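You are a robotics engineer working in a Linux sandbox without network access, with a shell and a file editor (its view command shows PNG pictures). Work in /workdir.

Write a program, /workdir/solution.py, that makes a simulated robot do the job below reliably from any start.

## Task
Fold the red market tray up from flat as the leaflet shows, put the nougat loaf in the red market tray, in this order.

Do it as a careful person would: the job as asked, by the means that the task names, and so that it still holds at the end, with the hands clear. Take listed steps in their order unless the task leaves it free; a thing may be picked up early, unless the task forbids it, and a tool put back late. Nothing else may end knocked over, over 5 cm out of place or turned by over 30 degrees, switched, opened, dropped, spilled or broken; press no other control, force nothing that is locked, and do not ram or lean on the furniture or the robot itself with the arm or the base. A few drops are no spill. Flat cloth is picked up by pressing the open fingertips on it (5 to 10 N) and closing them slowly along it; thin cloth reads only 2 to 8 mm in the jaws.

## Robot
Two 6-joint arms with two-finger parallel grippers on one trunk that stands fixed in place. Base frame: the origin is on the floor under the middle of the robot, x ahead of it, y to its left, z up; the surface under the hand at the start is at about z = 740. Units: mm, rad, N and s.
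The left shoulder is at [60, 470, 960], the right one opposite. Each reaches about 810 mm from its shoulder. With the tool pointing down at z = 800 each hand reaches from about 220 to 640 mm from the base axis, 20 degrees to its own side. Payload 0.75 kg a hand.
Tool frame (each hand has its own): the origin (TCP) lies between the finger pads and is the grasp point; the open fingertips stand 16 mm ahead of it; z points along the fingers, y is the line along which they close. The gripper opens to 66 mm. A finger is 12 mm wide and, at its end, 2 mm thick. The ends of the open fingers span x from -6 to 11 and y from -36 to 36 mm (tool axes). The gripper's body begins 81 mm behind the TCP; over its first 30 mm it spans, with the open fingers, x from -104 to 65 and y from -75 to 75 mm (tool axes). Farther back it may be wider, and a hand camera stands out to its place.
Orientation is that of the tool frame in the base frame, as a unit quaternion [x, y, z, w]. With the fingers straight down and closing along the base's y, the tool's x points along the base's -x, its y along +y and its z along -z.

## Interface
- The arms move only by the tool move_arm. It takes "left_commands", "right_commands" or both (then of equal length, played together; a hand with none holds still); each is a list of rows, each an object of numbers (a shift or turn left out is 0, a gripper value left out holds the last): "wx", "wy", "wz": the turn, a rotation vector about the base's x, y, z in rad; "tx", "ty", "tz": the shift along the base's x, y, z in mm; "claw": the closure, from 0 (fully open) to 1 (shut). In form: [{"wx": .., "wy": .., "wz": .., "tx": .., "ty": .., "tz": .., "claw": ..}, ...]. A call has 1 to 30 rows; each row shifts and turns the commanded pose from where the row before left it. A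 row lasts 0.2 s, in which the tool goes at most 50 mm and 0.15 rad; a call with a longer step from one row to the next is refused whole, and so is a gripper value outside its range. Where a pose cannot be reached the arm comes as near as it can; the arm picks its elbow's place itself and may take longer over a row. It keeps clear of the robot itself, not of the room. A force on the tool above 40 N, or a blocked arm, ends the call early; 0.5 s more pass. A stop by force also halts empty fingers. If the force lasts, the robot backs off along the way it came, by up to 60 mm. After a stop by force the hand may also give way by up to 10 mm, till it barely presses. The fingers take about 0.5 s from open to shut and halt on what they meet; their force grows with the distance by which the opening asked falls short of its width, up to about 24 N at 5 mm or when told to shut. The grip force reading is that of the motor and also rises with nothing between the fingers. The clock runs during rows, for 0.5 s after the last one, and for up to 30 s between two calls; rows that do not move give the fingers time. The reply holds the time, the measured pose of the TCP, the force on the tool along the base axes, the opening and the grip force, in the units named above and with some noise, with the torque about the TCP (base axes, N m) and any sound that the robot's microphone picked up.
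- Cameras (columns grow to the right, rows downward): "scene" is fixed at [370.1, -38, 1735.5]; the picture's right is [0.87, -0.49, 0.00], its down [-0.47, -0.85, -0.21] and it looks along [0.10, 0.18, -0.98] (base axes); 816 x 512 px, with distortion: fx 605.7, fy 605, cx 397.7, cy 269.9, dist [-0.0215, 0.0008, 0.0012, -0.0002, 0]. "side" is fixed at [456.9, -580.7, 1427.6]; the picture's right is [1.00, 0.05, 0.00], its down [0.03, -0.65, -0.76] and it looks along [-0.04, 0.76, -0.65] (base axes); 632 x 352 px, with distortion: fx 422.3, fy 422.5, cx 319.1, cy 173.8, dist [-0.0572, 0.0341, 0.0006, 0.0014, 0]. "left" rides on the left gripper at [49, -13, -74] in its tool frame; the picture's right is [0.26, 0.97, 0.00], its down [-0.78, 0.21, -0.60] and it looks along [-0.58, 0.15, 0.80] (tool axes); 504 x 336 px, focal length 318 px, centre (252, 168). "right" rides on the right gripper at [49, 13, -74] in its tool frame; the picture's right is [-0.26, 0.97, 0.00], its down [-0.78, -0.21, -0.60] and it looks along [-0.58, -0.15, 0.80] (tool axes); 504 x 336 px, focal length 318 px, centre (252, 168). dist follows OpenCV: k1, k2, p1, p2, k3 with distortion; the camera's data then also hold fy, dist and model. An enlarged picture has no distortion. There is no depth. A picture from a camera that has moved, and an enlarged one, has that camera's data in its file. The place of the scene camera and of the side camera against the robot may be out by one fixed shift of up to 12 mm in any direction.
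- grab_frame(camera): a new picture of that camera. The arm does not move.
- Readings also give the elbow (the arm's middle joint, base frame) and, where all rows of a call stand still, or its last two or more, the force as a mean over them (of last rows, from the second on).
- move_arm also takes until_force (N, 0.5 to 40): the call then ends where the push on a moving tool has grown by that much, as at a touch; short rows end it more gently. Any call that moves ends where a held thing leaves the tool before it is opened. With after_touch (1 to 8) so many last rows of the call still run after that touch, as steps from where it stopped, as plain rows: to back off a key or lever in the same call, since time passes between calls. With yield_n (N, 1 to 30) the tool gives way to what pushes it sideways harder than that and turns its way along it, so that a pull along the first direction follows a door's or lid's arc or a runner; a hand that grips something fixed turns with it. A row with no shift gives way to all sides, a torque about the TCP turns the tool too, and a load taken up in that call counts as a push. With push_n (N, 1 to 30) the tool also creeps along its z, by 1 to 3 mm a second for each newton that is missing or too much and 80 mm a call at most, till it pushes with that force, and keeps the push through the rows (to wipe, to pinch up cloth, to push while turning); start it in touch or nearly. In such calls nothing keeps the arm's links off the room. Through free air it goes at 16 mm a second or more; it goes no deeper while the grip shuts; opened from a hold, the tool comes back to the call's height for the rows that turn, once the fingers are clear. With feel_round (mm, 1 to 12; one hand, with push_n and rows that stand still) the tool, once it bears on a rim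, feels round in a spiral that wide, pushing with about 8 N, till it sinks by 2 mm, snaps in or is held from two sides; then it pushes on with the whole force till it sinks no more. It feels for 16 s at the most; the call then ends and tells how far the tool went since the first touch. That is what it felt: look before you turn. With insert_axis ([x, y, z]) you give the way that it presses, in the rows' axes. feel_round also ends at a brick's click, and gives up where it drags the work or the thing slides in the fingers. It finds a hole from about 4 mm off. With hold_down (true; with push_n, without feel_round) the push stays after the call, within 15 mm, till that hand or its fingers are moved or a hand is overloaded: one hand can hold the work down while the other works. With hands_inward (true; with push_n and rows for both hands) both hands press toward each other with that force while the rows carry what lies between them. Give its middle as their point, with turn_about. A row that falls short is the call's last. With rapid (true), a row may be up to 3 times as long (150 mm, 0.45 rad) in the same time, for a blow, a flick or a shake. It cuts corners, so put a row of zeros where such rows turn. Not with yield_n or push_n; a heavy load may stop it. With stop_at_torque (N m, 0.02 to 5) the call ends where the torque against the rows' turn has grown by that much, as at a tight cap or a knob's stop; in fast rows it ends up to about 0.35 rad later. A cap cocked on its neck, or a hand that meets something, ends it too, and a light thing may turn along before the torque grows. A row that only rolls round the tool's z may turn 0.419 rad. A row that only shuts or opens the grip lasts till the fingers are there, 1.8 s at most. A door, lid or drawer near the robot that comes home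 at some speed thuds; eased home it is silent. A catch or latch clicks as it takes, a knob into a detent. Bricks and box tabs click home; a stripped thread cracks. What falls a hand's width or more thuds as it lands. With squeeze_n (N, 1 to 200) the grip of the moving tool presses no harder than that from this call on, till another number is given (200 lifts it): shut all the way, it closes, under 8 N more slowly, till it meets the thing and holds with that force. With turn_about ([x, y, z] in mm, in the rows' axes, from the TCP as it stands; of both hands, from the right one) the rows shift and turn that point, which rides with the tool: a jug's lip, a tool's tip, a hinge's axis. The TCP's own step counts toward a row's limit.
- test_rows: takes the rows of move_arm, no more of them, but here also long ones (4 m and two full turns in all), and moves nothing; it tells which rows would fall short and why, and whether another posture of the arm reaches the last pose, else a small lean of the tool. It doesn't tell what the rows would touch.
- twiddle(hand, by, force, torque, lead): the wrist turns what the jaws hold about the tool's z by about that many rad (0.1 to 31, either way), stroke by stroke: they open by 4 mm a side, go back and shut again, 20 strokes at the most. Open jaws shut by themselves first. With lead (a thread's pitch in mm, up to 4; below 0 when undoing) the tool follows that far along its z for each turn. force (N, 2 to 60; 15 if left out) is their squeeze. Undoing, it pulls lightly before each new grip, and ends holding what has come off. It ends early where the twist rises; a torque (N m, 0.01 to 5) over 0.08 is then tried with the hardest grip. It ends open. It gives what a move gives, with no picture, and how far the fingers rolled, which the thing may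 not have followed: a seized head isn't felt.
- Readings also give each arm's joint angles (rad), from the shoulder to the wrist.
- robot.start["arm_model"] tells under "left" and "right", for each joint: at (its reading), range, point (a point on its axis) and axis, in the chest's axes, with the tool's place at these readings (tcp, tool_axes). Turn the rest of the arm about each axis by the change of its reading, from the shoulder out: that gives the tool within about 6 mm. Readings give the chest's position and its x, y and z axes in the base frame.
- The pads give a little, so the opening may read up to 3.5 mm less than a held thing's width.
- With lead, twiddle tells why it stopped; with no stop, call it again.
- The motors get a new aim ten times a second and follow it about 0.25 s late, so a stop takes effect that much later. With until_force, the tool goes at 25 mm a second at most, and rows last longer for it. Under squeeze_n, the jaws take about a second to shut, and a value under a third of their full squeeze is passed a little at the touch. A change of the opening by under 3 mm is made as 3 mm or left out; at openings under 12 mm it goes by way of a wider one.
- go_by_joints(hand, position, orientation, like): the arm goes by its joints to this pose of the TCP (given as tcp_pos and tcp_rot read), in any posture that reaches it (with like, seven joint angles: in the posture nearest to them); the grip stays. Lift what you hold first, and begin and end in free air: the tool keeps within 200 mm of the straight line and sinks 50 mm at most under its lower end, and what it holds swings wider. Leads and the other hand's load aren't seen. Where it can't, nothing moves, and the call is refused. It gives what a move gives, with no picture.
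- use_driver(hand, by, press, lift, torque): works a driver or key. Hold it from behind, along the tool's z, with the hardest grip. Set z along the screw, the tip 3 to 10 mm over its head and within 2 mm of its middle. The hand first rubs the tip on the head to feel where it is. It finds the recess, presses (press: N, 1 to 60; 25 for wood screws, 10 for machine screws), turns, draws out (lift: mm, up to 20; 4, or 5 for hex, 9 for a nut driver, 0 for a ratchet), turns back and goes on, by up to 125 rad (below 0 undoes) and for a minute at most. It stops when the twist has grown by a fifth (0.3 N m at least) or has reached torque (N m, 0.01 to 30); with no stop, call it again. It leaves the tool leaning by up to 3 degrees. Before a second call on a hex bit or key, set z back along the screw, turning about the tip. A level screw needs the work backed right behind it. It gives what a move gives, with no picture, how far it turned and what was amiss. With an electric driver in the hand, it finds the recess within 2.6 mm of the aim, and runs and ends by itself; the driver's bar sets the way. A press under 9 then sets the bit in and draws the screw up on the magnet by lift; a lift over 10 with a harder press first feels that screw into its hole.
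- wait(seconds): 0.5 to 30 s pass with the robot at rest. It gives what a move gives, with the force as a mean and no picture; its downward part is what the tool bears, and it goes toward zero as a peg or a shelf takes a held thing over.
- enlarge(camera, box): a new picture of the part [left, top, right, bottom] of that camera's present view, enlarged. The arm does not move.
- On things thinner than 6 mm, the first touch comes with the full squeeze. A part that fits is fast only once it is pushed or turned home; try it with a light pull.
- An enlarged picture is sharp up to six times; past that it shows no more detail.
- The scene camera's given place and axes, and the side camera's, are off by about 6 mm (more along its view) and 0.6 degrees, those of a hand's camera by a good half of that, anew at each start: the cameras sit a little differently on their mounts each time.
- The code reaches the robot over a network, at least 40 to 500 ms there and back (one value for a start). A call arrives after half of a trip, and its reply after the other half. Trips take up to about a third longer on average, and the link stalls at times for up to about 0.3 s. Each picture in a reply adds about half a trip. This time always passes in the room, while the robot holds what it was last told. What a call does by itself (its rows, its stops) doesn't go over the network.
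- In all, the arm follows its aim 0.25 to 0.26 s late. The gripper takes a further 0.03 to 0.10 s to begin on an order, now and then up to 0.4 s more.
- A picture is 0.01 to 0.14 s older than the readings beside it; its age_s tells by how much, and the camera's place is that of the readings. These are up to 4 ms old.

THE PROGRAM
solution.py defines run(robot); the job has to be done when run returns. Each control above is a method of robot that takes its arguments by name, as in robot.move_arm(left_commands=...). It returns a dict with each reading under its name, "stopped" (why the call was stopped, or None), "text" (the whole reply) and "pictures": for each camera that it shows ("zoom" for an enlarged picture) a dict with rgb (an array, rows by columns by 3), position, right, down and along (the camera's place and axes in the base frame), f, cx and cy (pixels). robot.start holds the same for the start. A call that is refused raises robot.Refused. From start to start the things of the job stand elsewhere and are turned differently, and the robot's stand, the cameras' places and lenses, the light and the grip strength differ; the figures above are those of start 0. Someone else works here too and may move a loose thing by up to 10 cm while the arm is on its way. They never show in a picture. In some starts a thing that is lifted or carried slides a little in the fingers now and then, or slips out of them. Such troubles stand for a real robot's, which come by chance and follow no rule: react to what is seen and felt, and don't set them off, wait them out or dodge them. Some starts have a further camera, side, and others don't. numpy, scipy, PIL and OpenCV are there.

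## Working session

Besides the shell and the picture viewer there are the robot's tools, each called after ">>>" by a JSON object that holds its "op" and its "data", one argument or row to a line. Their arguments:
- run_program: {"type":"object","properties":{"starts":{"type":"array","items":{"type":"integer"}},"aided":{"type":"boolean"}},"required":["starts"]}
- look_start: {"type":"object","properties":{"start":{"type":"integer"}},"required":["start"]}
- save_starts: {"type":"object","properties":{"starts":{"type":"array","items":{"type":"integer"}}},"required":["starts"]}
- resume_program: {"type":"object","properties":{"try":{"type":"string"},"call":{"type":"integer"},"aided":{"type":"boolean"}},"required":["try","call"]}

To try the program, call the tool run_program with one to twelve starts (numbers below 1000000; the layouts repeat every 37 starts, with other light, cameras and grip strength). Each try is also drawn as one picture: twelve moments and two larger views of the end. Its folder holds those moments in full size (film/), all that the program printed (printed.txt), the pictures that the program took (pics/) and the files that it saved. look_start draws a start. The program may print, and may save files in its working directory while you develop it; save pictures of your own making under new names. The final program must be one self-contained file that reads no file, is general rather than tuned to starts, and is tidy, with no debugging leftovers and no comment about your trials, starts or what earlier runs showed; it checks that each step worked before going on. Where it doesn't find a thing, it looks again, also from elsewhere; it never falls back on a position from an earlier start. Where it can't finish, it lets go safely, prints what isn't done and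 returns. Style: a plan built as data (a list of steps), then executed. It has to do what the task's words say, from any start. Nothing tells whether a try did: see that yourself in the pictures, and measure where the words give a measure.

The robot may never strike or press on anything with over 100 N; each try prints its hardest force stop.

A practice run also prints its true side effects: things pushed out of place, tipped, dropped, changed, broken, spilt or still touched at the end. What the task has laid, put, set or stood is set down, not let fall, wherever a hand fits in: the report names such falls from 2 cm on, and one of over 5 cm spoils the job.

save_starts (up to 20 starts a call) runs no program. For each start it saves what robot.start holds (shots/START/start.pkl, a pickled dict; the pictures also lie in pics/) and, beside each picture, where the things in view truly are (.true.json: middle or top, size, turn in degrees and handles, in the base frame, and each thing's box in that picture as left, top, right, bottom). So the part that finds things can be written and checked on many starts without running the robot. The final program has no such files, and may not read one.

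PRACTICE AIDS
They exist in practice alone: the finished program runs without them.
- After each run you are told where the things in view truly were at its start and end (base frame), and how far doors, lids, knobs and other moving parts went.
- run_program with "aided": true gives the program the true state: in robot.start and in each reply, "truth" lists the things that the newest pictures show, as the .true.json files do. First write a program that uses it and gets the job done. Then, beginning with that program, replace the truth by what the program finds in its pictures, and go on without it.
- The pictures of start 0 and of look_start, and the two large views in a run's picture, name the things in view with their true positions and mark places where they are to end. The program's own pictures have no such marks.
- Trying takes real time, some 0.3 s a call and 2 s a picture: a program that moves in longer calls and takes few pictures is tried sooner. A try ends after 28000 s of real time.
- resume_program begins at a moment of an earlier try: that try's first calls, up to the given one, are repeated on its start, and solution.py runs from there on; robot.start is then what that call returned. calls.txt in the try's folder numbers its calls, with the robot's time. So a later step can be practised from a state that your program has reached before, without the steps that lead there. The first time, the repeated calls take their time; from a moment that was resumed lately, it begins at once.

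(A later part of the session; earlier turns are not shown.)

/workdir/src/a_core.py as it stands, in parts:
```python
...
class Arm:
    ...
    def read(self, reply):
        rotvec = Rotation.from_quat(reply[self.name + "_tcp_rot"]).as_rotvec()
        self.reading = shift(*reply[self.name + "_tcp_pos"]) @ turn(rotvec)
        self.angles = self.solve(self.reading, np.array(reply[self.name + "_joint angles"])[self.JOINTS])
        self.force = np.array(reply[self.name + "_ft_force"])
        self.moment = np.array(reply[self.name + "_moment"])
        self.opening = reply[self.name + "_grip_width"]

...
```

>>> {"op": "run_program", "data": {
  "starts": [1,2,9,11,14,17],
  "aided": true
}}

```text
start 1: the program ran to its end; ended at 1161 s after 430 calls; force stops 0; side effects: none; picture: runs/071_start1/film.png
truly, at the start (base frame, mm): red market tray middle [423.0, 8.0, 741.0], turned 100.0 degrees; nougat loaf middle [489.0, -341.0, 757.0], turned -178.0 degrees; red market tray inside top [419.0, 7.0, 742.0], turned 100.0 degrees; red market tray right back ear middle [331.0, 104.0, 741.0], turned to 0.0 degrees (shut 90.0, open 0.0); red market tray right outer wall middle [403.0, 121.0, 741.0], turned to 0.0 degrees (shut 90.0, open 0.0); red market tray right wall top middle [398.0, 146.0, 741.0], turned to -0.0 degrees (shut 90.0, open 0.0); red market tray right inner wall middle [394.0, 171.0, 741.0], turned to -0.0 degrees (shut 90.0, open 0.0); red market tray back wall middle [348.0, -5.0, 741.0], turned to -0.0 degrees (shut 90.0, open 0.0); red market tray right front ear middle [476.0, 130.0, 741.0], turned to 0.0 degrees (shut 90.0, open 0.0); red market tray front wall middle [497.0, 21.0, 741.0], turned to -0.0 degrees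 (shut 90.0, open 0.0); red market tray left back ear middle [370.0, -114.0, 741.0], turned to 0.0 degrees (shut 90.0, open 0.0); red market tray left inner wall middle [452.0, -155.0, 741.0], turned to -0.0 degrees (shut 90.0, open 0.0); red market tray left wall top middle [448.0, -130.0, 741.0], turned to -0.0 degrees (shut 90.0, open 0.0); red market tray left outer wall middle [443.0, -105.0, 741.0], turned to 0.0 degrees (shut 90.0, open 0.0); red market tray left front ear middle [515.0, -88.0, 741.0], turned to -0.0 degrees (shut 90.0, open 0.0); leaflet middle [714.0, 13.0, 873.0], turned -74.0 degrees
truly, at the end (base frame, mm): red market tray middle [362.0, -49.0, 741.0], turned 88.0 degrees; nougat loaf middle [362.0, -46.0, 759.0], turned -91.0 degrees; red market tray inside top [358.0, -49.0, 742.0], turned 88.0 degrees; red market tray left wall top middle [359.0, -138.0, 788.0], turned to 90.1 degrees (shut 90.0, open 0.0); red market tray left outer wall middle [359.0, -140.0, 765.0], turned to 89.4 degrees (shut 90.0, open 0.0); red market tray left back ear middle [330.0, -137.0, 762.0], turned to 89.5 degrees (shut 90.0, open 0.0); red market tray left inner wall middle [359.0, -135.0, 765.0], turned to 89.0 degrees (shut 90.0, open 0.0); red market tray left front ear middle [389.0, -139.0, 763.0], turned to 89.4 degrees (shut 90.0, open 0.0); red market tray right wall top middle [365.0, 40.0, 788.0], turned to 88.7 degrees (shut 90.0, open 0.0); red market tray back wall middle [311.0, -47.0, 764.0], turned to 91.0 degrees (shut 90.0, open 0.0); red market tray right back ear middle [336.0, 40.0, 762.0], turned to 89.5 degrees (shut 90.0, open 0.0); red market tray right outer wall middle [365.0, 42.0, 765.0], turned to 89.4 degrees (shut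 90.0, open 0.0); red market tray right inner wall middle [365.0, 37.0, 765.0], turned to 90.4 degrees (shut 90.0, open 0.0); red market tray front wall middle [415.0, -51.0, 764.0], turned to 89.2 degrees (shut 90.0, open 0.0)
truly, parts that move: red market tray right back ear turns from 90 (shut) to 0 (open) degrees: 0 at the start, 0 to 142.5 on the way, 89.5 at the end; red market tray right outer wall turns from 90 (shut) to 0 (open) degrees: 0 at the start, -4.1 to 90.8 on the way, 89.4 at the end; red market tray right wall top turns from 90 (shut) to 0 (open) degrees: -0 at the start, -0.8 to 138.6 on the way, 88.7 at the end; red market tray right inner wall turns from 90 (shut) to 0 (open) degrees: -0 at the start, -0.9 to 119.4 on the way, 90.4 at the end; red market tray back wall turns from 90 (shut) to 0 (open) degrees: -0 at the start, -0.2 to 130.6 on the way, 91 at the end; red market tray right front ear turns from 90 (shut) to 0 (open) degrees: 0 at the start, 0 to 145.4 on the way, 89.4 at the end; red market tray front wall turns from 90 (shut) to 0 (open) degrees: -0 at the start, -0.1 to 131.9 on the way, 89.2 at the end; red market tray left back ear turns from 90 (shut) to 0 (open) degrees: 0 at the start, -1.3 to 144.3 on the way, 89.5 at the end
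finished @360,-44/90 w+=93 e++=86 e-+=89 w-=92 e+-=90 e--=88 o+=91 t+=66 i+=95 o-=90 t-=85 i-=94

start 2: the program ran to its end; ended at 1191 s after 425 calls; force stops 0; side effects: none; picture: runs/071_start2/film.png
truly, at the start (base frame, mm): red market tray middle [466.0, 177.0, 741.0], turned 82.0 degrees; nougat loaf middle [441.0, -196.0, 757.0], turned 140.0 degrees; red market tray inside top [462.0, 178.0, 742.0], turned 82.0 degrees; red market tray back wall middle [391.0, 188.0, 741.0], turned to -0.0 degrees (shut 90.0, open 0.0); red market tray right back ear middle [408.0, 297.0, 741.0], turned to 0.0 degrees (shut 90.0, open 0.0); red market tray left back ear middle [378.0, 78.0, 741.0], turned to 0.0 degrees (shut 90.0, open 0.0); red market tray right outer wall middle [481.0, 291.0, 741.0], turned to 0.0 degrees (shut 90.0, open 0.0); red market tray right wall top middle [485.0, 316.0, 741.0], turned to -0.0 degrees (shut 90.0, open 0.0); red market tray left outer wall middle [450.0, 64.0, 741.0], turned to 0.0 degrees (shut 90.0, open 0.0); red market tray front wall middle [541.0, 167.0, 741.0], turned to -0.0 degrees (shut 90.0, open 0.0); red market tray right inner wall middle [488.0, 342.0, 741.0], turned to -0.0 degrees (shut 90.0, open 0.0); red market tray left wall top middle [447.0, 38.0, 741.0], turned to -0.0 degrees (shut 90.0, open 0.0); red market tray right front ear middle [554.0, 277.0, 741.0], turned to 0.0 degrees (shut 90.0, open 0.0); red market tray left inner wall middle [443.0, 13.0, 741.0], turned to -0.0 degrees (shut 90.0, open 0.0); red market tray left front ear middle [524.0, 58.0, 741.0], turned to -0.0 degrees (shut 90.0, open 0.0)
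truly, at the end (base frame, mm): red market tray middle [404.0, -17.0, 741.0], turned 91.0 degrees; nougat loaf middle [404.0, -18.0, 759.0], turned 91.0 degrees; red market tray inside top [400.0, -17.0, 742.0], turned 91.0 degrees; red market tray left wall top middle [406.0, -106.0, 788.0], turned to 89.3 degrees (shut 90.0, open 0.0); red market tray left back ear middle [376.0, -106.0, 763.0], turned to 89.4 degrees (shut 90.0, open 0.0); red market tray left outer wall middle [406.0, -108.0, 765.0], turned to 89.4 degrees (shut 90.0, open 0.0); red market tray left inner wall middle [406.0, -103.0, 765.0], turned to 89.8 degrees (shut 90.0, open 0.0); red market tray left front ear middle [436.0, -105.0, 763.0], turned to 89.4 degrees (shut 90.0, open 0.0); red market tray right wall top middle [403.0, 72.0, 788.0], turned to 87.7 degrees (shut 90.0, open 0.0); red market tray right back ear middle [373.0, 71.0, 763.0], turned to 89.4 degrees (shut 90.0, open 0.0); red market tray right outer wall middle [403.0, 74.0, 765.0], turned to 89.4 degrees (shut 90.0, open 0.0); red market tray right inner wall middle [403.0, 69.0, 765.0], turned to 91.6 degrees (shut 90.0, open 0.0); red market tray right front ear middle [433.0, 72.0, 763.0], turned to 89.4 degrees (shut 90.0, open 0.0)
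truly, parts that move: red market tray back wall turns from 90 (shut) to 0 (open) degrees: -0 at the start, -0 to 129.8 on the way, 89.9 at the end; red market tray right back ear turns from 90 (shut) to 0 (open) degrees: 0 at the start, 0 to 142.8 on the way, 89.4 at the end; red market tray left back ear turns from 90 (shut) to 0 (open) degrees: 0 at the start, -1.1 to 145.9 on the way, 89.4 at the end; red market tray right outer wall turns from 90 (shut) to 0 (open) degrees: 0 at the start, -5.4 to 90.6 on the way, 89.4 at the end; red market tray right wall top turns from 90 (shut) to 0 (open) degrees: -0 at the start, -1.3 to 132.5 on the way, 87.7 at the end; red market tray left outer wall turns from 90 (shut) to 0 (open) degrees: 0 at the start, -8.7 to 90.5 on the way, 89.4 at the end; red market tray front wall turns from 90 (shut) to 0 (open) degrees: -0 at the start, -0.1 to 132.3 on the way, 89.2 at the end; red market tray right inner wall turns from 90 (shut) to 0 (open) degrees: -0 at the start, -1.3 to 120.4 on the way, 91.6 at the end
put the loaf in the tray: missed the loaf
finished @408,-13/92 w+=93 e++=90 e-+=88 w-=90 e+-=90 e--=90 o+=85 t+=67 i+=95 o-=91 t-=85 i-=94

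start 9: the program ran to its end; ended at 1057 s after 407 calls; force stops 0; side effects: none; picture: runs/071_start9/film.png
truly, at the start (base frame, mm): red market tray middle [430.0, 102.0, 741.0], turned -115.0 degrees; nougat loaf middle [545.0, -157.0, 757.0], turned -141.0 degrees; red market tray inside top [434.0, 101.0, 742.0], turned -115.0 degrees; red market tray right inner wall middle [360.0, -48.0, 741.0], turned to -0.0 degrees (shut 90.0, open 0.0); red market tray right wall top middle [371.0, -25.0, 741.0], turned to -0.0 degrees (shut 90.0, open 0.0); red market tray right outer wall middle [382.0, -1.0, 741.0], turned to 0.0 degrees (shut 90.0, open 0.0); red market tray right back ear middle [450.0, -29.0, 741.0], turned to 0.0 degrees (shut 90.0, open 0.0); red market tray right front ear middle [316.0, 33.0, 741.0], turned to 0.0 degrees (shut 90.0, open 0.0); red market tray left front ear middle [410.0, 234.0, 741.0], turned to -0.0 degrees (shut 90.0, open 0.0); red market tray front wall middle [361.0, 134.0, 741.0], turned to -0.0 degrees (shut 90.0, open 0.0); red market tray left outer wall middle [478.0, 206.0, 741.0], turned to 0.0 degrees (shut 90.0, open 0.0); red market tray left wall top middle [489.0, 229.0, 741.0], turned to -0.0 degrees (shut 90.0, open 0.0); red market tray left inner wall middle [500.0, 252.0, 741.0], turned to -0.0 degrees (shut 90.0, open 0.0); red market tray back wall middle [498.0, 70.0, 741.0], turned to -0.0 degrees (shut 90.0, open 0.0); red market tray left back ear middle [544.0, 171.0, 741.0], turned to 0.0 degrees (shut 90.0, open 0.0)
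truly, at the end (base frame, mm): red market tray middle [393.0, -52.0, 741.0], turned -90.0 degrees; nougat loaf middle [392.0, -54.0, 759.0], turned 90.0 degrees; red market tray inside top [397.0, -52.0, 742.0], turned -90.0 degrees; red market tray right wall top middle [392.0, -141.0, 788.0], turned to 89.3 degrees (shut 90.0, open 0.0); red market tray right front ear middle [363.0, -141.0, 762.0], turned to 89.5 degrees (shut 90.0, open 0.0); red market tray right outer wall middle [392.0, -143.0, 765.0], turned to 89.4 degrees (shut 90.0, open 0.0); red market tray right inner wall middle [393.0, -138.0, 765.0], turned to 89.8 degrees (shut 90.0, open 0.0); red market tray right back ear middle [422.0, -141.0, 763.0], turned to 89.4 degrees (shut 90.0, open 0.0); red market tray front wall middle [341.0, -52.0, 764.0], turned to 90.8 degrees (shut 90.0, open 0.0); red market tray left wall top middle [394.0, 37.0, 788.0], turned to 87.5 degrees (shut 90.0, open 0.0); red market tray left front ear middle [364.0, 37.0, 762.0], turned to 89.5 degrees (shut 90.0, open 0.0); red market tray left outer wall middle [394.0, 39.0, 765.0], turned to 89.4 degrees (shut 90.0, open 0.0); red market tray left inner wall middle [394.0, 34.0, 765.0], turned to 91.9 degrees (shut 90.0, open 0.0)
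truly, parts that move: red market tray right inner wall turns from 90 (shut) to 0 (open) degrees: -0 at the start, -0 to 107.4 on the way, 89.8 at the end; red market tray right wall top turns from 90 (shut) to 0 (open) degrees: -0 at the start, -0.1 to 135.6 on the way, 89.3 at the end; red market tray right outer wall turns from 90 (shut) to 0 (open) degrees: 0 at the start, -5.2 to 90.5 on the way, 89.4 at the end; red market tray right back ear turns from 90 (shut) to 0 (open) degrees: 0 at the start, -0.8 to 145.3 on the way, 89.4 at the end; red market tray right front ear turns from 90 (shut) to 0 (open) degrees: 0 at the start, -1.2 to 143.5 on the way, 89.5 at the end; red market tray left front ear turns from 90 (shut) to 0 (open) degrees: -0 at the start, -0 to 141.9 on the way, 89.5 at the end; red market tray front wall turns from 90 (shut) to 0 (open) degrees: -0 at the start, -0 to 130.3 on the way, 90.8 at the end; red market tray left outer wall turns from 90 (shut) to 0 (open) degrees: 0 at the start, -5.3 to 90.5 on the way, 89.4 at the end
finished @396,-50/91 w+=93 e++=88 e-+=90 w-=91 e+-=90 e--=89 o+=88 t+=65 i+=95 o-=90 t-=77 i-=94

start 11: the program ran to its end; ended at 1098 s after 419 calls; force stops 0; side effects: none; picture: runs/071_start11/film.png
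truly, at the start (base frame, mm): red market tray middle [506.0, 218.0, 741.0], turned -77.0 degrees; nougat loaf middle [406.0, -44.0, 757.0], turned -112.0 degrees; red market tray inside top [510.0, 219.0, 742.0], turned -77.0 degrees; red market tray left front ear middle [410.0, 310.0, 741.0], turned to -0.0 degrees (shut 90.0, open 0.0); red market tray left inner wall middle [470.0, 380.0, 741.0], turned to -0.0 degrees (shut 90.0, open 0.0); red market tray left wall top middle [475.0, 355.0, 741.0], turned to -0.0 degrees (shut 90.0, open 0.0); red market tray left outer wall middle [481.0, 330.0, 741.0], turned to 0.0 degrees (shut 90.0, open 0.0); red market tray front wall middle [432.0, 202.0, 741.0], turned to -0.0 degrees (shut 90.0, open 0.0); red market tray left back ear middle [554.0, 342.0, 741.0], turned to 0.0 degrees (shut 90.0, open 0.0); red market tray right front ear middle [458.0, 94.0, 741.0], turned to 0.0 degrees (shut 90.0, open 0.0); red market tray back wall middle [580.0, 235.0, 741.0], turned to -0.0 degrees (shut 90.0, open 0.0); red market tray right inner wall middle [542.0, 57.0, 741.0], turned to -0.0 degrees (shut 90.0, open 0.0); red market tray right wall top middle [537.0, 81.0, 741.0], turned to -0.0 degrees (shut 90.0, open 0.0); red market tray right outer wall middle [531.0, 106.0, 741.0], turned to 0.0 degrees (shut 90.0, open 0.0); red market tray right back ear middle [602.0, 126.0, 741.0], turned to 0.0 degrees (shut 90.0, open 0.0)
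truly, at the end (base frame, mm): red market tray middle [387.0, -49.0, 741.0], turned -90.0 degrees; nougat loaf middle [387.0, -52.0, 759.0], turned 90.0 degrees; red market tray inside top [391.0, -49.0, 742.0], turned -90.0 degrees; red market tray right wall top middle [387.0, -138.0, 788.0], turned to 89.7 degrees (shut 90.0, open 0.0); red market tray right front ear middle [358.0, -138.0, 763.0], turned to 89.4 degrees (shut 90.0, open 0.0); red market tray right outer wall middle [387.0, -140.0, 765.0], turned to 89.4 degrees (shut 90.0, open 0.0); red market tray right inner wall middle [387.0, -135.0, 765.0], turned to 89.4 degrees (shut 90.0, open 0.0); red market tray right back ear middle [417.0, -138.0, 763.0], turned to 89.4 degrees (shut 90.0, open 0.0); red market tray front wall middle [335.0, -49.0, 764.0], turned to 90.6 degrees (shut 90.0, open 0.0); red market tray left wall top middle [386.0, 39.0, 788.0], turned to 88.3 degrees (shut 90.0, open 0.0); red market tray left front ear middle [357.0, 39.0, 763.0], turned to 89.5 degrees (shut 90.0, open 0.0); red market tray left outer wall middle [386.0, 42.0, 765.0], turned to 89.4 degrees (shut 90.0, open 0.0)
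truly, parts that move: red market tray left front ear turns from 90 (shut) to 0 (open) degrees: -0 at the start, -0 to 143.8 on the way, 89.5 at the end; red market tray left inner wall turns from 90 (shut) to 0 (open) degrees: -0 at the start, -0.6 to 121.1 on the way, 91.2 at the end; red market tray left wall top turns from 90 (shut) to 0 (open) degrees: -0 at the start, -0.7 to 139.5 on the way, 88.3 at the end; red market tray left outer wall turns from 90 (shut) to 0 (open) degrees: 0 at the start, -6 to 90.6 on the way, 89.4 at the end; red market tray front wall turns from 90 (shut) to 0 (open) degrees: -0 at the start, -0.1 to 129.8 on the way, 90.6 at the end; red market tray left back ear turns from 90 (shut) to 0 (open) degrees: 0 at the start, 0 to 146 on the way, 89.4 at the end; red market tray right front ear turns from 90 (shut) to 0 (open) degrees: 0 at the start, -2 to 141.1 on the way, 89.4 at the end; red market tray back wall turns from 90 (shut) to 0 (open) degrees: -0 at the start, -0.2 to 131.6 on the way, 89.2 at the end
finished @389,-48/90 w+=93 e++=88 e-+=90 w-=90 e+-=90 e--=90 o+=87 t+=65 i+=95 o-=90 t-=74 i-=94

start 14: the program ran to its end; ended at 1250 s after 470 calls; force stops 0; side effects: none; picture: runs/071_start14/film.png
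truly, at the start (base frame, mm): red market tray middle [383.0, 44.0, 741.0], turned 89.0 degrees; nougat loaf middle [412.0, -231.0, 757.0], turned 118.0 degrees; red market tray inside top [379.0, 44.0, 742.0], turned 89.0 degrees; red market tray left inner wall middle [379.0, -121.0, 741.0], turned to -0.0 degrees (shut 90.0, open 0.0); red market tray left wall top middle [379.0, -96.0, 741.0], turned to -0.0 degrees (shut 90.0, open 0.0); red market tray left back ear middle [306.0, -64.0, 741.0], turned to 0.0 degrees (shut 90.0, open 0.0); red market tray left outer wall middle [380.0, -70.0, 741.0], turned to 0.0 degrees (shut 90.0, open 0.0); red market tray left front ear middle [454.0, -68.0, 741.0], turned to -0.0 degrees (shut 90.0, open 0.0); red market tray right back ear middle [312.0, 157.0, 741.0], turned to 0.0 degrees (shut 90.0, open 0.0); red market tray right outer wall middle [386.0, 159.0, 741.0], turned to 0.0 degrees (shut 90.0, open 0.0); red market tray right wall top middle [386.0, 185.0, 741.0], turned to -0.0 degrees (shut 90.0, open 0.0); red market tray right inner wall middle [387.0, 210.0, 741.0], turned to -0.0 degrees (shut 90.0, open 0.0); red market tray back wall middle [307.0, 46.0, 741.0], turned to -0.0 degrees (shut 90.0, open 0.0); red market tray right front ear middle [459.0, 153.0, 741.0], turned to 0.0 degrees (shut 90.0, open 0.0); red market tray front wall middle [458.0, 43.0, 741.0], turned to -0.0 degrees (shut 90.0, open 0.0); leaflet middle [686.0, -11.0, 873.0], turned -94.0 degrees
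truly, at the end (base frame, mm): red market tray middle [390.0, -50.0, 741.0], turned 90.0 degrees; nougat loaf middle [390.0, -48.0, 759.0], turned 91.0 degrees; red market tray inside top [386.0, -50.0, 742.0], turned 90.0 degrees; red market tray left wall top middle [391.0, -139.0, 788.0], turned to 89.2 degrees (shut 90.0, open 0.0); red market tray left back ear middle [361.0, -139.0, 763.0], turned to 89.5 degrees (shut 90.0, open 0.0); red market tray left outer wall middle [391.0, -141.0, 765.0], turned to 89.4 degrees (shut 90.0, open 0.0); red market tray left inner wall middle [391.0, -136.0, 765.0], turned to 89.9 degrees (shut 90.0, open 0.0); red market tray left front ear middle [421.0, -138.0, 763.0], turned to 89.4 degrees (shut 90.0, open 0.0); red market tray back wall middle [339.0, -50.0, 764.0], turned to 90.7 degrees (shut 90.0, open 0.0); red market tray right wall top middle [390.0, 39.0, 788.0], turned to 88.6 degrees (shut 90.0, open 0.0); red market tray right back ear middle [361.0, 39.0, 763.0], turned to 89.5 degrees (shut 90.0, open 0.0); red market tray right outer wall middle [390.0, 41.0, 765.0], turned to 89.4 degrees (shut 90.0, open 0.0); red market tray front wall middle [443.0, -50.0, 764.0], turned to 89.3 degrees (shut 90.0, open 0.0)
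truly, parts that move: red market tray left inner wall turns from 90 (shut) to 0 (open) degrees: -0 at the start, -0.3 to 107.8 on the way, 89.9 at the end; red market tray left wall top turns from 90 (shut) to 0 (open) degrees: -0 at the start, -0 to 137.8 on the way, 89.2 at the end; red market tray left back ear turns from 90 (shut) to 0 (open) degrees: 0 at the start, -1.6 to 142.5 on the way, 89.5 at the end; red market tray left outer wall turns from 90 (shut) to 0 (open) degrees: 0 at the start, -3.6 to 90.6 on the way, 89.4 at the end; red market tray left front ear turns from 90 (shut) to 0 (open) degrees: -0 at the start, -0.4 to 144.7 on the way, 89.4 at the end; red market tray right back ear turns from 90 (shut) to 0 (open) degrees: 0 at the start, 0 to 144.4 on the way, 89.5 at the end; red market tray right outer wall turns from 90 (shut) to 0 (open) degrees: 0 at the start, -5.2 to 90.7 on the way, 89.4 at the end; red market tray right wall top turns from 90 (shut) to 0 (open) degrees: -0 at the start, -1.3 to 132.1 on the way, 88.6 at the end
put the loaf in the tray: missed the loaf
finished @390,-49/90 w+=93 e++=87 e-+=90 w-=90 e+-=90 e--=90 o+=88 t+=65 i+=95 o-=90 t-=79 i-=94

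start 17: the program ran to its end; ended at 1144 s after 431 calls; force stops 0; side effects: none; picture: runs/071_start17/film.png
truly, at the start (base frame, mm): red market tray middle [474.0, 145.0, 741.0], turned -74.0 degrees; nougat loaf middle [440.0, -203.0, 757.0], turned -6.0 degrees; red market tray inside top [478.0, 146.0, 742.0], turned -74.0 degrees; red market tray right front ear middle [433.0, 18.0, 741.0], turned to 0.0 degrees (shut 90.0, open 0.0); red market tray left front ear middle [373.0, 231.0, 741.0], turned to -0.0 degrees (shut 90.0, open 0.0); red market tray right inner wall middle [519.0, -14.0, 741.0], turned to -0.0 degrees (shut 90.0, open 0.0); red market tray right wall top middle [512.0, 10.0, 741.0], turned to -0.0 degrees (shut 90.0, open 0.0); red market tray right outer wall middle [505.0, 35.0, 741.0], turned to 0.0 degrees (shut 90.0, open 0.0); red market tray left outer wall middle [443.0, 255.0, 741.0], turned to 0.0 degrees (shut 90.0, open 0.0); red market tray left wall top middle [436.0, 280.0, 741.0], turned to -0.0 degrees (shut 90.0, open 0.0); red market tray front wall middle [401.0, 124.0, 741.0], turned to -0.0 degrees (shut 90.0, open 0.0); red market tray left inner wall middle [429.0, 304.0, 741.0], turned to -0.0 degrees (shut 90.0, open 0.0); red market tray left back ear middle [515.0, 272.0, 741.0], turned to 0.0 degrees (shut 90.0, open 0.0); red market tray back wall middle [547.0, 166.0, 741.0], turned to -0.0 degrees (shut 90.0, open 0.0); red market tray right back ear middle [575.0, 59.0, 741.0], turned to 0.0 degrees (shut 90.0, open 0.0)
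truly, at the end (base frame, mm): red market tray middle [400.0, -57.0, 741.0], turned -90.0 degrees; nougat loaf middle [399.0, -60.0, 759.0], turned -90.0 degrees; red market tray inside top [404.0, -57.0, 742.0], turned -90.0 degrees; red market tray right wall top middle [400.0, -145.0, 788.0], turned to 88.6 degrees (shut 90.0, open 0.0); red market tray right front ear middle [371.0, -145.0, 762.0], turned to 89.5 degrees (shut 90.0, open 0.0); red market tray right outer wall middle [400.0, -148.0, 765.0], turned to 89.4 degrees (shut 90.0, open 0.0); red market tray right inner wall middle [400.0, -142.0, 765.0], turned to 90.5 degrees (shut 90.0, open 0.0); red market tray right back ear middle [430.0, -145.0, 763.0], turned to 89.4 degrees (shut 90.0, open 0.0); red market tray front wall middle [348.0, -57.0, 764.0], turned to 90.9 degrees (shut 90.0, open 0.0); red market tray left wall top middle [400.0, 32.0, 788.0], turned to 89.1 degrees (shut 90.0, open 0.0); red market tray left front ear middle [370.0, 32.0, 762.0], turned to 89.5 degrees (shut 90.0, open 0.0); red market tray left outer wall middle [400.0, 34.0, 765.0], turned to 89.4 degrees (shut 90.0, open 0.0)
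truly, parts that move: red market tray right front ear turns from 90 (shut) to 0 (open) degrees: 0 at the start, -2.9 to 144.8 on the way, 89.5 at the end; red market tray left front ear turns from 90 (shut) to 0 (open) degrees: -0 at the start, -0 to 145.5 on the way, 89.5 at the end; red market tray right inner wall turns from 90 (shut) to 0 (open) degrees: -0 at the start, -0 to 109.5 on the way, 90.5 at the end; red market tray right wall top turns from 90 (shut) to 0 (open) degrees: -0 at the start, -0.3 to 149.2 on the way, 88.6 at the end; red market tray right outer wall turns from 90 (shut) to 0 (open) degrees: 0 at the start, -3.7 to 90.6 on the way, 89.4 at the end; red market tray left outer wall turns from 90 (shut) to 0 (open) degrees: 0 at the start, -5.6 to 90.6 on the way, 89.4 at the end; red market tray left wall top turns from 90 (shut) to 0 (open) degrees: -0 at the start, -1 to 124.5 on the way, 89.1 at the end; red market tray front wall turns from 90 (shut) to 0 (open) degrees: -0 at the start, -0.1 to 130.1 on the way, 90.9 at the end
finished @405,-50/92 w+=94 e++=87 e-+=90 w-=91 e+-=90 e--=90 o+=88 t+=65 i+=95 o-=93 t-=79 i-=94
```

```bash
cd /workdir; cp -r src dev/src_071; cat > dev/S <<'E'
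#!/usr/bin/env python3
"""S RUN: one compact story per start"""
import sys,glob,re
for d in sorted(glob.glob('/workdir/runs/'+sys.argv[1]+'*/')):
    out=[]; L=open(d+'log.txt').read().split('\n')
    for l in L:
        if l.startswith('#### STEP'): out.append('\n  [%s]'%l.split()[2] if int(l.split()[2]) in(0,2,4,8) else '[%s]'%l.split()[2])
        elif l.startswith(' * to'): out.append('to(%s)'%','.join(re.findall(r'-?\d+',l)))
        elif l.startswith(' * '):
            w=l.split(); s=float(w[-1])
            if w[1] not in('hold','move_tray') or s>1: out.append(w[1].split('_')[0]+('!%.2f'%s if s>1 else ''))
        elif 'TEXT' in l:
            t=l.split(None,2)[2]
            if 'click' in t: out.append('C%d'%t.count('click'))
            elif 'left the tool' not in t: out.append('<%s %s>'%(l.split()[1],t[:int(sys.argv[2]) if len(sys.argv)>2 else 40]))
        elif l.startswith('   off'):
            bad=[x for x in re.findall(r'[ewo][+-]+\d+',l) if int(re.sub(r'\D','',x))>9]; p=[abs(float(x)) for x in re.findall(r'-?\d+\.\d*',l.split(']')[0])]
            if bad or max(p[:2])>5 or p[2]>2: out.append('{off %s %s}'%(p if max(p[:2])>5 or p[2]>2 else '',' '.join(bad)))
        elif 'Traceback' in l or 'Error' in l or l.startswith('Failed'): out.append(l[:80])
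        elif ' tilt' in l and '|' in l and int(re.search(r'tilt(\d+)',l).group(1))>14: out.append('TILT')
    print(d.split('/')[-2],' '.join(out))
E
chmod +x dev/S; dev/S 071
```

```text
071_start1 
  [0] [1] 
  [2] to(342,300,100,6) pinch lift to(342,300,68,5) bend [3] pinch to(468,300,80) lift to(454,265,90) bend 
  [4] to(384,-15,90) tuck tuck [5] to(412,90,90) tuck {off  e++-11} tuck {off  e++-11} {off  e++-11} [6] {off  e++-12} crease TILT TILT TILT {off  e++-12} roll TILT TILT C2 [7] to(356,-50,90) crease roll C2 
  [8] [9] [10] [11] slide
071_start11 
  [0] [1] slide 
  [2] to(350,300,102,4) pinch lift bend [3] pinch lift to(448,300,100) bend 
  [4] to(406,-50,90) move!1.08 tuck tuck [5] to(420,90,90) move!1.08 tuck tuck [6] crease TILT TILT TILT roll TILT TILT TILT C2 [7] to(378,-50,90) crease roll C2 
  [8] [9] [10] [11] slide
071_start14 
  [0] [1] slide 
  [2] to(294,265,88,4) pinch pinch lift bend [3] pinch pinch lift to(448,195,100) bend 
  [4] to(392,-50,90) move!1.02 tuck tuck [5] to(406,90,90) move!1.11 tuck tuck [6] crease TILT TILT TILT roll TILT TILT [7] to(378,-50,90) crease roll C2 
  [8] [9] seat C2 [10] [11] slide slide
071_start17 
  [0] [1] slide 
  [2] to(350,300,106,4) pinch lift bend [3] pinch lift to(448,300,100) bend 
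  [4] to(406,-50,90) move!1.09 tuck tuck [5] to(406,90,90) move!1.07 tuck tuck [6] crease TILT TILT TILT roll [7] to(392,-50,90) crease roll C2 
  [8] [9] seat C2 [10] [11] slide
071_start2 
  [0] [1] slide 
  [2] pinch lift to(468,300,79,3) bend {off  e-++14} [3] pinch {off  e-++14} lift {off  e-++14} to(398,300,100) {off  e-++14} bend {off  e-++13} 
  [4] to(398,-50,90) move!1.05 {off  e-++13} {off  e-++13} tuck tuck [5] to(398,90,90) move!1.09 tuck tuck [6] crease TILT TILT TILT roll TILT TILT C2 [7] to(398,-15,90) crease roll C2 
  [8] [9] [10] [11] slide slide
071_start9 
  [0] [1] slide 
  [2] to(346,300,65,4) pinch lift bend [3] pinch lift to(444,265,90) bend {off  e+++13} 
  [4] to(402,-50,90) move!1.07 {off  e+++13} {off  e+++13} tuck {off  e+++13} tuck {off  e+++13} {off  e+++13} [5] to(416,90,90) move!1.08 {off  e+++12} {off  e+++12} tuck tuck [6] crease TILT TILT TILT roll TILT TILT TILT C2 [7] to(388,-50,90) crease roll C2 
  [8] [9] [10] [11] slide
```

```bash
cd /workdir && for d in runs/071_*; do echo $d; grep -E "^   [0-9]+ (travel|approach|reach_for_loaf)<.*\| *.*(@|loaf)" $d/log.txt | cut -c1-150 | sed 's/  */ /g' | tail -n +2; done; dev/C 071_start14 "pinch" 130 | head -40
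```

```text
runs/071_start1
 40 travel<approach l e[0,-1,0] r[1,1,0] F[6,4,1] w56.0 | @419,11/101
 177 approach<tuck_ears r e[-2,0,1] r[0,0,0] F[2,0,2] w34.0 | @386,-18/91
 261 approach<reach_under l e[1,-1,-1] r[0,0,1] F[2,4,3] w31.8 | @412,91/90 t+=-1 tilt15
 283 travel<approach l e[-1,0,-1] r[0,0,0] F[1,3,2] w65.9 | @411,94/90 w+=68 tilt16
 368 travel<approach r e[-2,1,-3] r[0,0,0] F[0,-1,2] w65.9 | @356,-51/90 tilt2
 416 travel<reach_for_loaf r e[0,1,2] r[0,0,0] F[1,-2,2] w65.9 | @359,-47/90
runs/071_start11
 43 travel<reach_for_loaf r e[2,1,-1] r[0,0,0] F[1,-1,2] w66.0 | @508,218/102
 249 travel<approach l e[-1,0,-1] r[0,0,0] F[1,1,2] w32.0 | @416,93/90 w+=68 tilt16
 273 approach<reach_under l e[0,1,-1] r[0,0,0] F[2,4,2] w66.0 | @417,94/89 tilt16
 356 travel<approach r e[-2,1,-3] r[1,0,0] F[0,0,2] w66.0 | @384,-51/89 tilt1
 401 travel<watch r e[0,1,-3] r[0,0,0] F[-2,5,-1] w66.0 | @389,-49/90
runs/071_start14
 44 travel<reach_for_loaf r e[-1,-1,-1] r[0,0,0] F[1,-1,1] w66.0 | @380,44/88
 300 travel<approach l e[-1,0,-2] r[0,0,0] F[0,-1,2] w66.0 | @406,93/90 w+=69 tilt15
 366 travel<approach r e[-1,1,-1] r[1,0,0] F[-1,0,2] w31.7 | @380,-52/90 tilt8
 388 travel<approach r e[-1,-1,-1] r[0,0,0] F[0,0,2] w66.0 | @379,-53/90 tilt8
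 413 travel<watch r e[3,0,1] r[0,0,0] F[2,-5,-1] w66.0 | @385,-49/90
 431 travel<reach_for_loaf r e[-2,0,0] r[0,0,0] F[0,-1,2] w66.0 | loaf493,-276,757/-179 t0
runs/071_start17
 40 travel<reach_for_loaf r e[-1,2,-2] r[0,0,0] F[0,-1,2] w66.0 | @475,152/106
 245 travel<approach l e[-1,1,-1] r[1,0,0] F[-1,0,1] w31.6 | @408,94/90 w+=69 tilt15
 247 approach<reach_under l e[3,0,0] r[0,0,0] F[2,3,4] w32.0 | @410,92/89 t+=-1 i+=-1 tilt15
 351 travel<approach r e[0,-2,0] r[0,0,0] F[-1,1,1] w65.6 | @393,-51/90 tilt7
runs/071_start2
 43 travel<reach_for_loaf r e[1,1,-2] r[0,0,0] F[1,-1,2] w65.9 | @467,180/82
 247 travel<approach l e[-1,2,-1] r[0,0,0] F[0,-1,2] w32.4 | @398,96/90 w+=69 tilt16
 249 approach<reach_under l e[3,-2,0] r[0,0,0] F[3,3,3] w32.8 | @401,95/90 o+=-1 t+=-1 i+=-1 tilt15
 269 travel<approach l e[1,1,-1] r[0,0,0] F[0,0,1] w65.9 | @399,96/90 w+=68 tilt16
 271 approach<reach_under l e[0,-2,2] r[0,0,0] F[2,2,5] w65.9 | @399,94/90 w+=72 e++=92 tilt13
 331 travel<approach r e[0,1,0] r[1,0,0] F[0,0,2] w32.0 | @402,-17/91 tilt1
 353 travel<approach r e[-1,0,-1] r[0,0,0] F[-2,5,2] w65.9 | @402,-17/91 tilt1
 387 travel<reach_for_loaf r e[-2,0,-1] r[0,0,0] F[0,-1,1] w65.9 | loaf488,-264,757/-180 t0
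 388 reach_for_loaf<reach_for_loaf r e[1,0,-1] r[0,0,0] F[-2,4,1] w65.9 | loaf450,-261,757/-180 t0
 411 travel<reach_for_loaf r e[-1,0,2] r[0,0,0] F[1,-1,3] w65.9 | @406,-13/91
runs/071_start9
 39 travel<reach_for_loaf r e[0,3,-1] r[0,0,0] F[1,-1,2] w65.9 | @430,105/65
 244 approach<reach_under l e[2,1,-1] r[0,0,0] F[1,3,3] w32.0 | @420,93/89 t+=-1 i+=-1 tilt15
 265 travel<approach l e[0,1,-1] r[0,0,0] F[1,0,3] w65.9 | @418,96/89 w+=68 tilt16
 322 travel<approach r e[-1,1,-1] r[1,0,0] F[-1,-1,2] w32.0 | @392,-51/90 tilt1
runs/071_start14/
 * pinch_ear left option 1 strain 0.76
   67 pinch_ear<raise_wall  l e[1,2,1] r[0,0,0] F[0,-1,22] w65.7 | 
   68 pinch_ear<raise_wall  l e[1,2,1] r[0,0,0] F[0,5,20] w65.7 | 
   69 pinch_ear<raise_wall  l e[1,2,1] r[0,0,0] F[1,5,19] w65.7 | 
   70 pinch_ear<raise_wall  l e[0,2,1] r[0,0,0] F[1,5,18] w65.7 | 
   71 pinch_ear<raise_wall  l e[0,2,1] r[0,0,0] F[2,6,19] w66.0 | 
   72 pinch_ear<raise_wall  l e[-2,2,1] r[0,0,0] F[0,3,18] w60.1 | 
   73 pinch_ear<raise_wall  l e[-5,3,-5] r[0,3,2] F[4,0,20] w42.6 | @299,253/89 e+-=2
   74 let_up<pinch_ear  l e[0,-1,-2] r[0,0,-1] F[1,1,-3] w65.7 | @300,249/88
 * pinch_ear left option 1 strain 0.76
   82 pinch_ear<raise_wall  l e[2,1,1] r[0,0,1] F[1,3,31] w65.7 | 
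   83 pinch_ear<raise_wall  l e[2,1,1] r[1,-1,1] F[3,8,26] w65.7 | 
   84 pinch_ear<raise_wall  l e[2,1,1] r[0,0,1] F[3,9,26] w65.7 | 
   85 pinch_ear<raise_wall  l e[2,1,1] r[0,0,1] F[1,7,24] w65.7 | 
   86 pinch_ear<raise_wall  l e[-2,1,1] r[0,0,0] F[3,8,22] w58.7 | 
   87 pinch_ear<raise_wall  l e[-3,0,-1] r[1,2,1] F[6,1,28] w53.1 | e+-=55
   88 let_up<pinch_ear  l e[0,-2,0] r[0,0,0] F[1,0,-4] w66.0 | @303,246/88 e+-=25
 * pinch_ear left option 1 strain 0.76
   119 pinch_ear<raise_wall  l e[-1,1,1] r[0,0,0] F[1,2,24] w65.7 | 
   120 pinch_ear<raise_wall  l e[0,1,1] r[0,0,0] F[-1,0,18] w65.7 | 
   121 pinch_ear<raise_wall  l e[0,1,1] r[0,0,0] F[0,-1,20] w65.7 | 
   122 pinch_ear<raise_wall  l e[0,1,0] r[0,0,0] F[0,-2,24] w65.3 | 
   123 pinch_ear<raise_wall  l e[0,1,0] r[0,0,0] F[0,-1,23] w64.0 | 
   124 pinch_ear<raise_wall  l e[-5,3,-6] r[-1,2,2] F[2,-1,14] w43.6 | @346,220/57 e++=2
   125 let_up<pinch_ear  l e[-2,0,1] r[0,0,0] F[0,0,-4] w65.7 | @345,217/57
 * pinch_ear left option 1 strain 0.76
   133 pinch_ear<raise_wall  l e[0,1,1] r[0,0,0] F[0,3,32] w65.3 | 
   134 pinch_ear<raise_wall  l e[0,1,1] r[0,0,0] F[-1,2,27] w65.3 | 
   135 pinch_ear<raise_wall  l e[0,1,1] r[0,0,0] F[0,2,30] w65.3 | 
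   136 pinch_ear<raise_wall  l e[0,1,1] r[0,0,0] F[0,2,22] w65.3 | 
   137 pinch_ear<raise_wall  l e[1,1,1] r[0,0,0] F[2,1,24] w64.0 | 
   138 pinch_ear<raise_wall  l e[-2,1,-2] r[0,2,1] F[5,1,24] w54.5 | e++=56
   139 let_up<pinch_ear  l e[-1,0,1] r[0,0,0] F[1,1,-3] w66.0 | @345,215/57 e++=25
```

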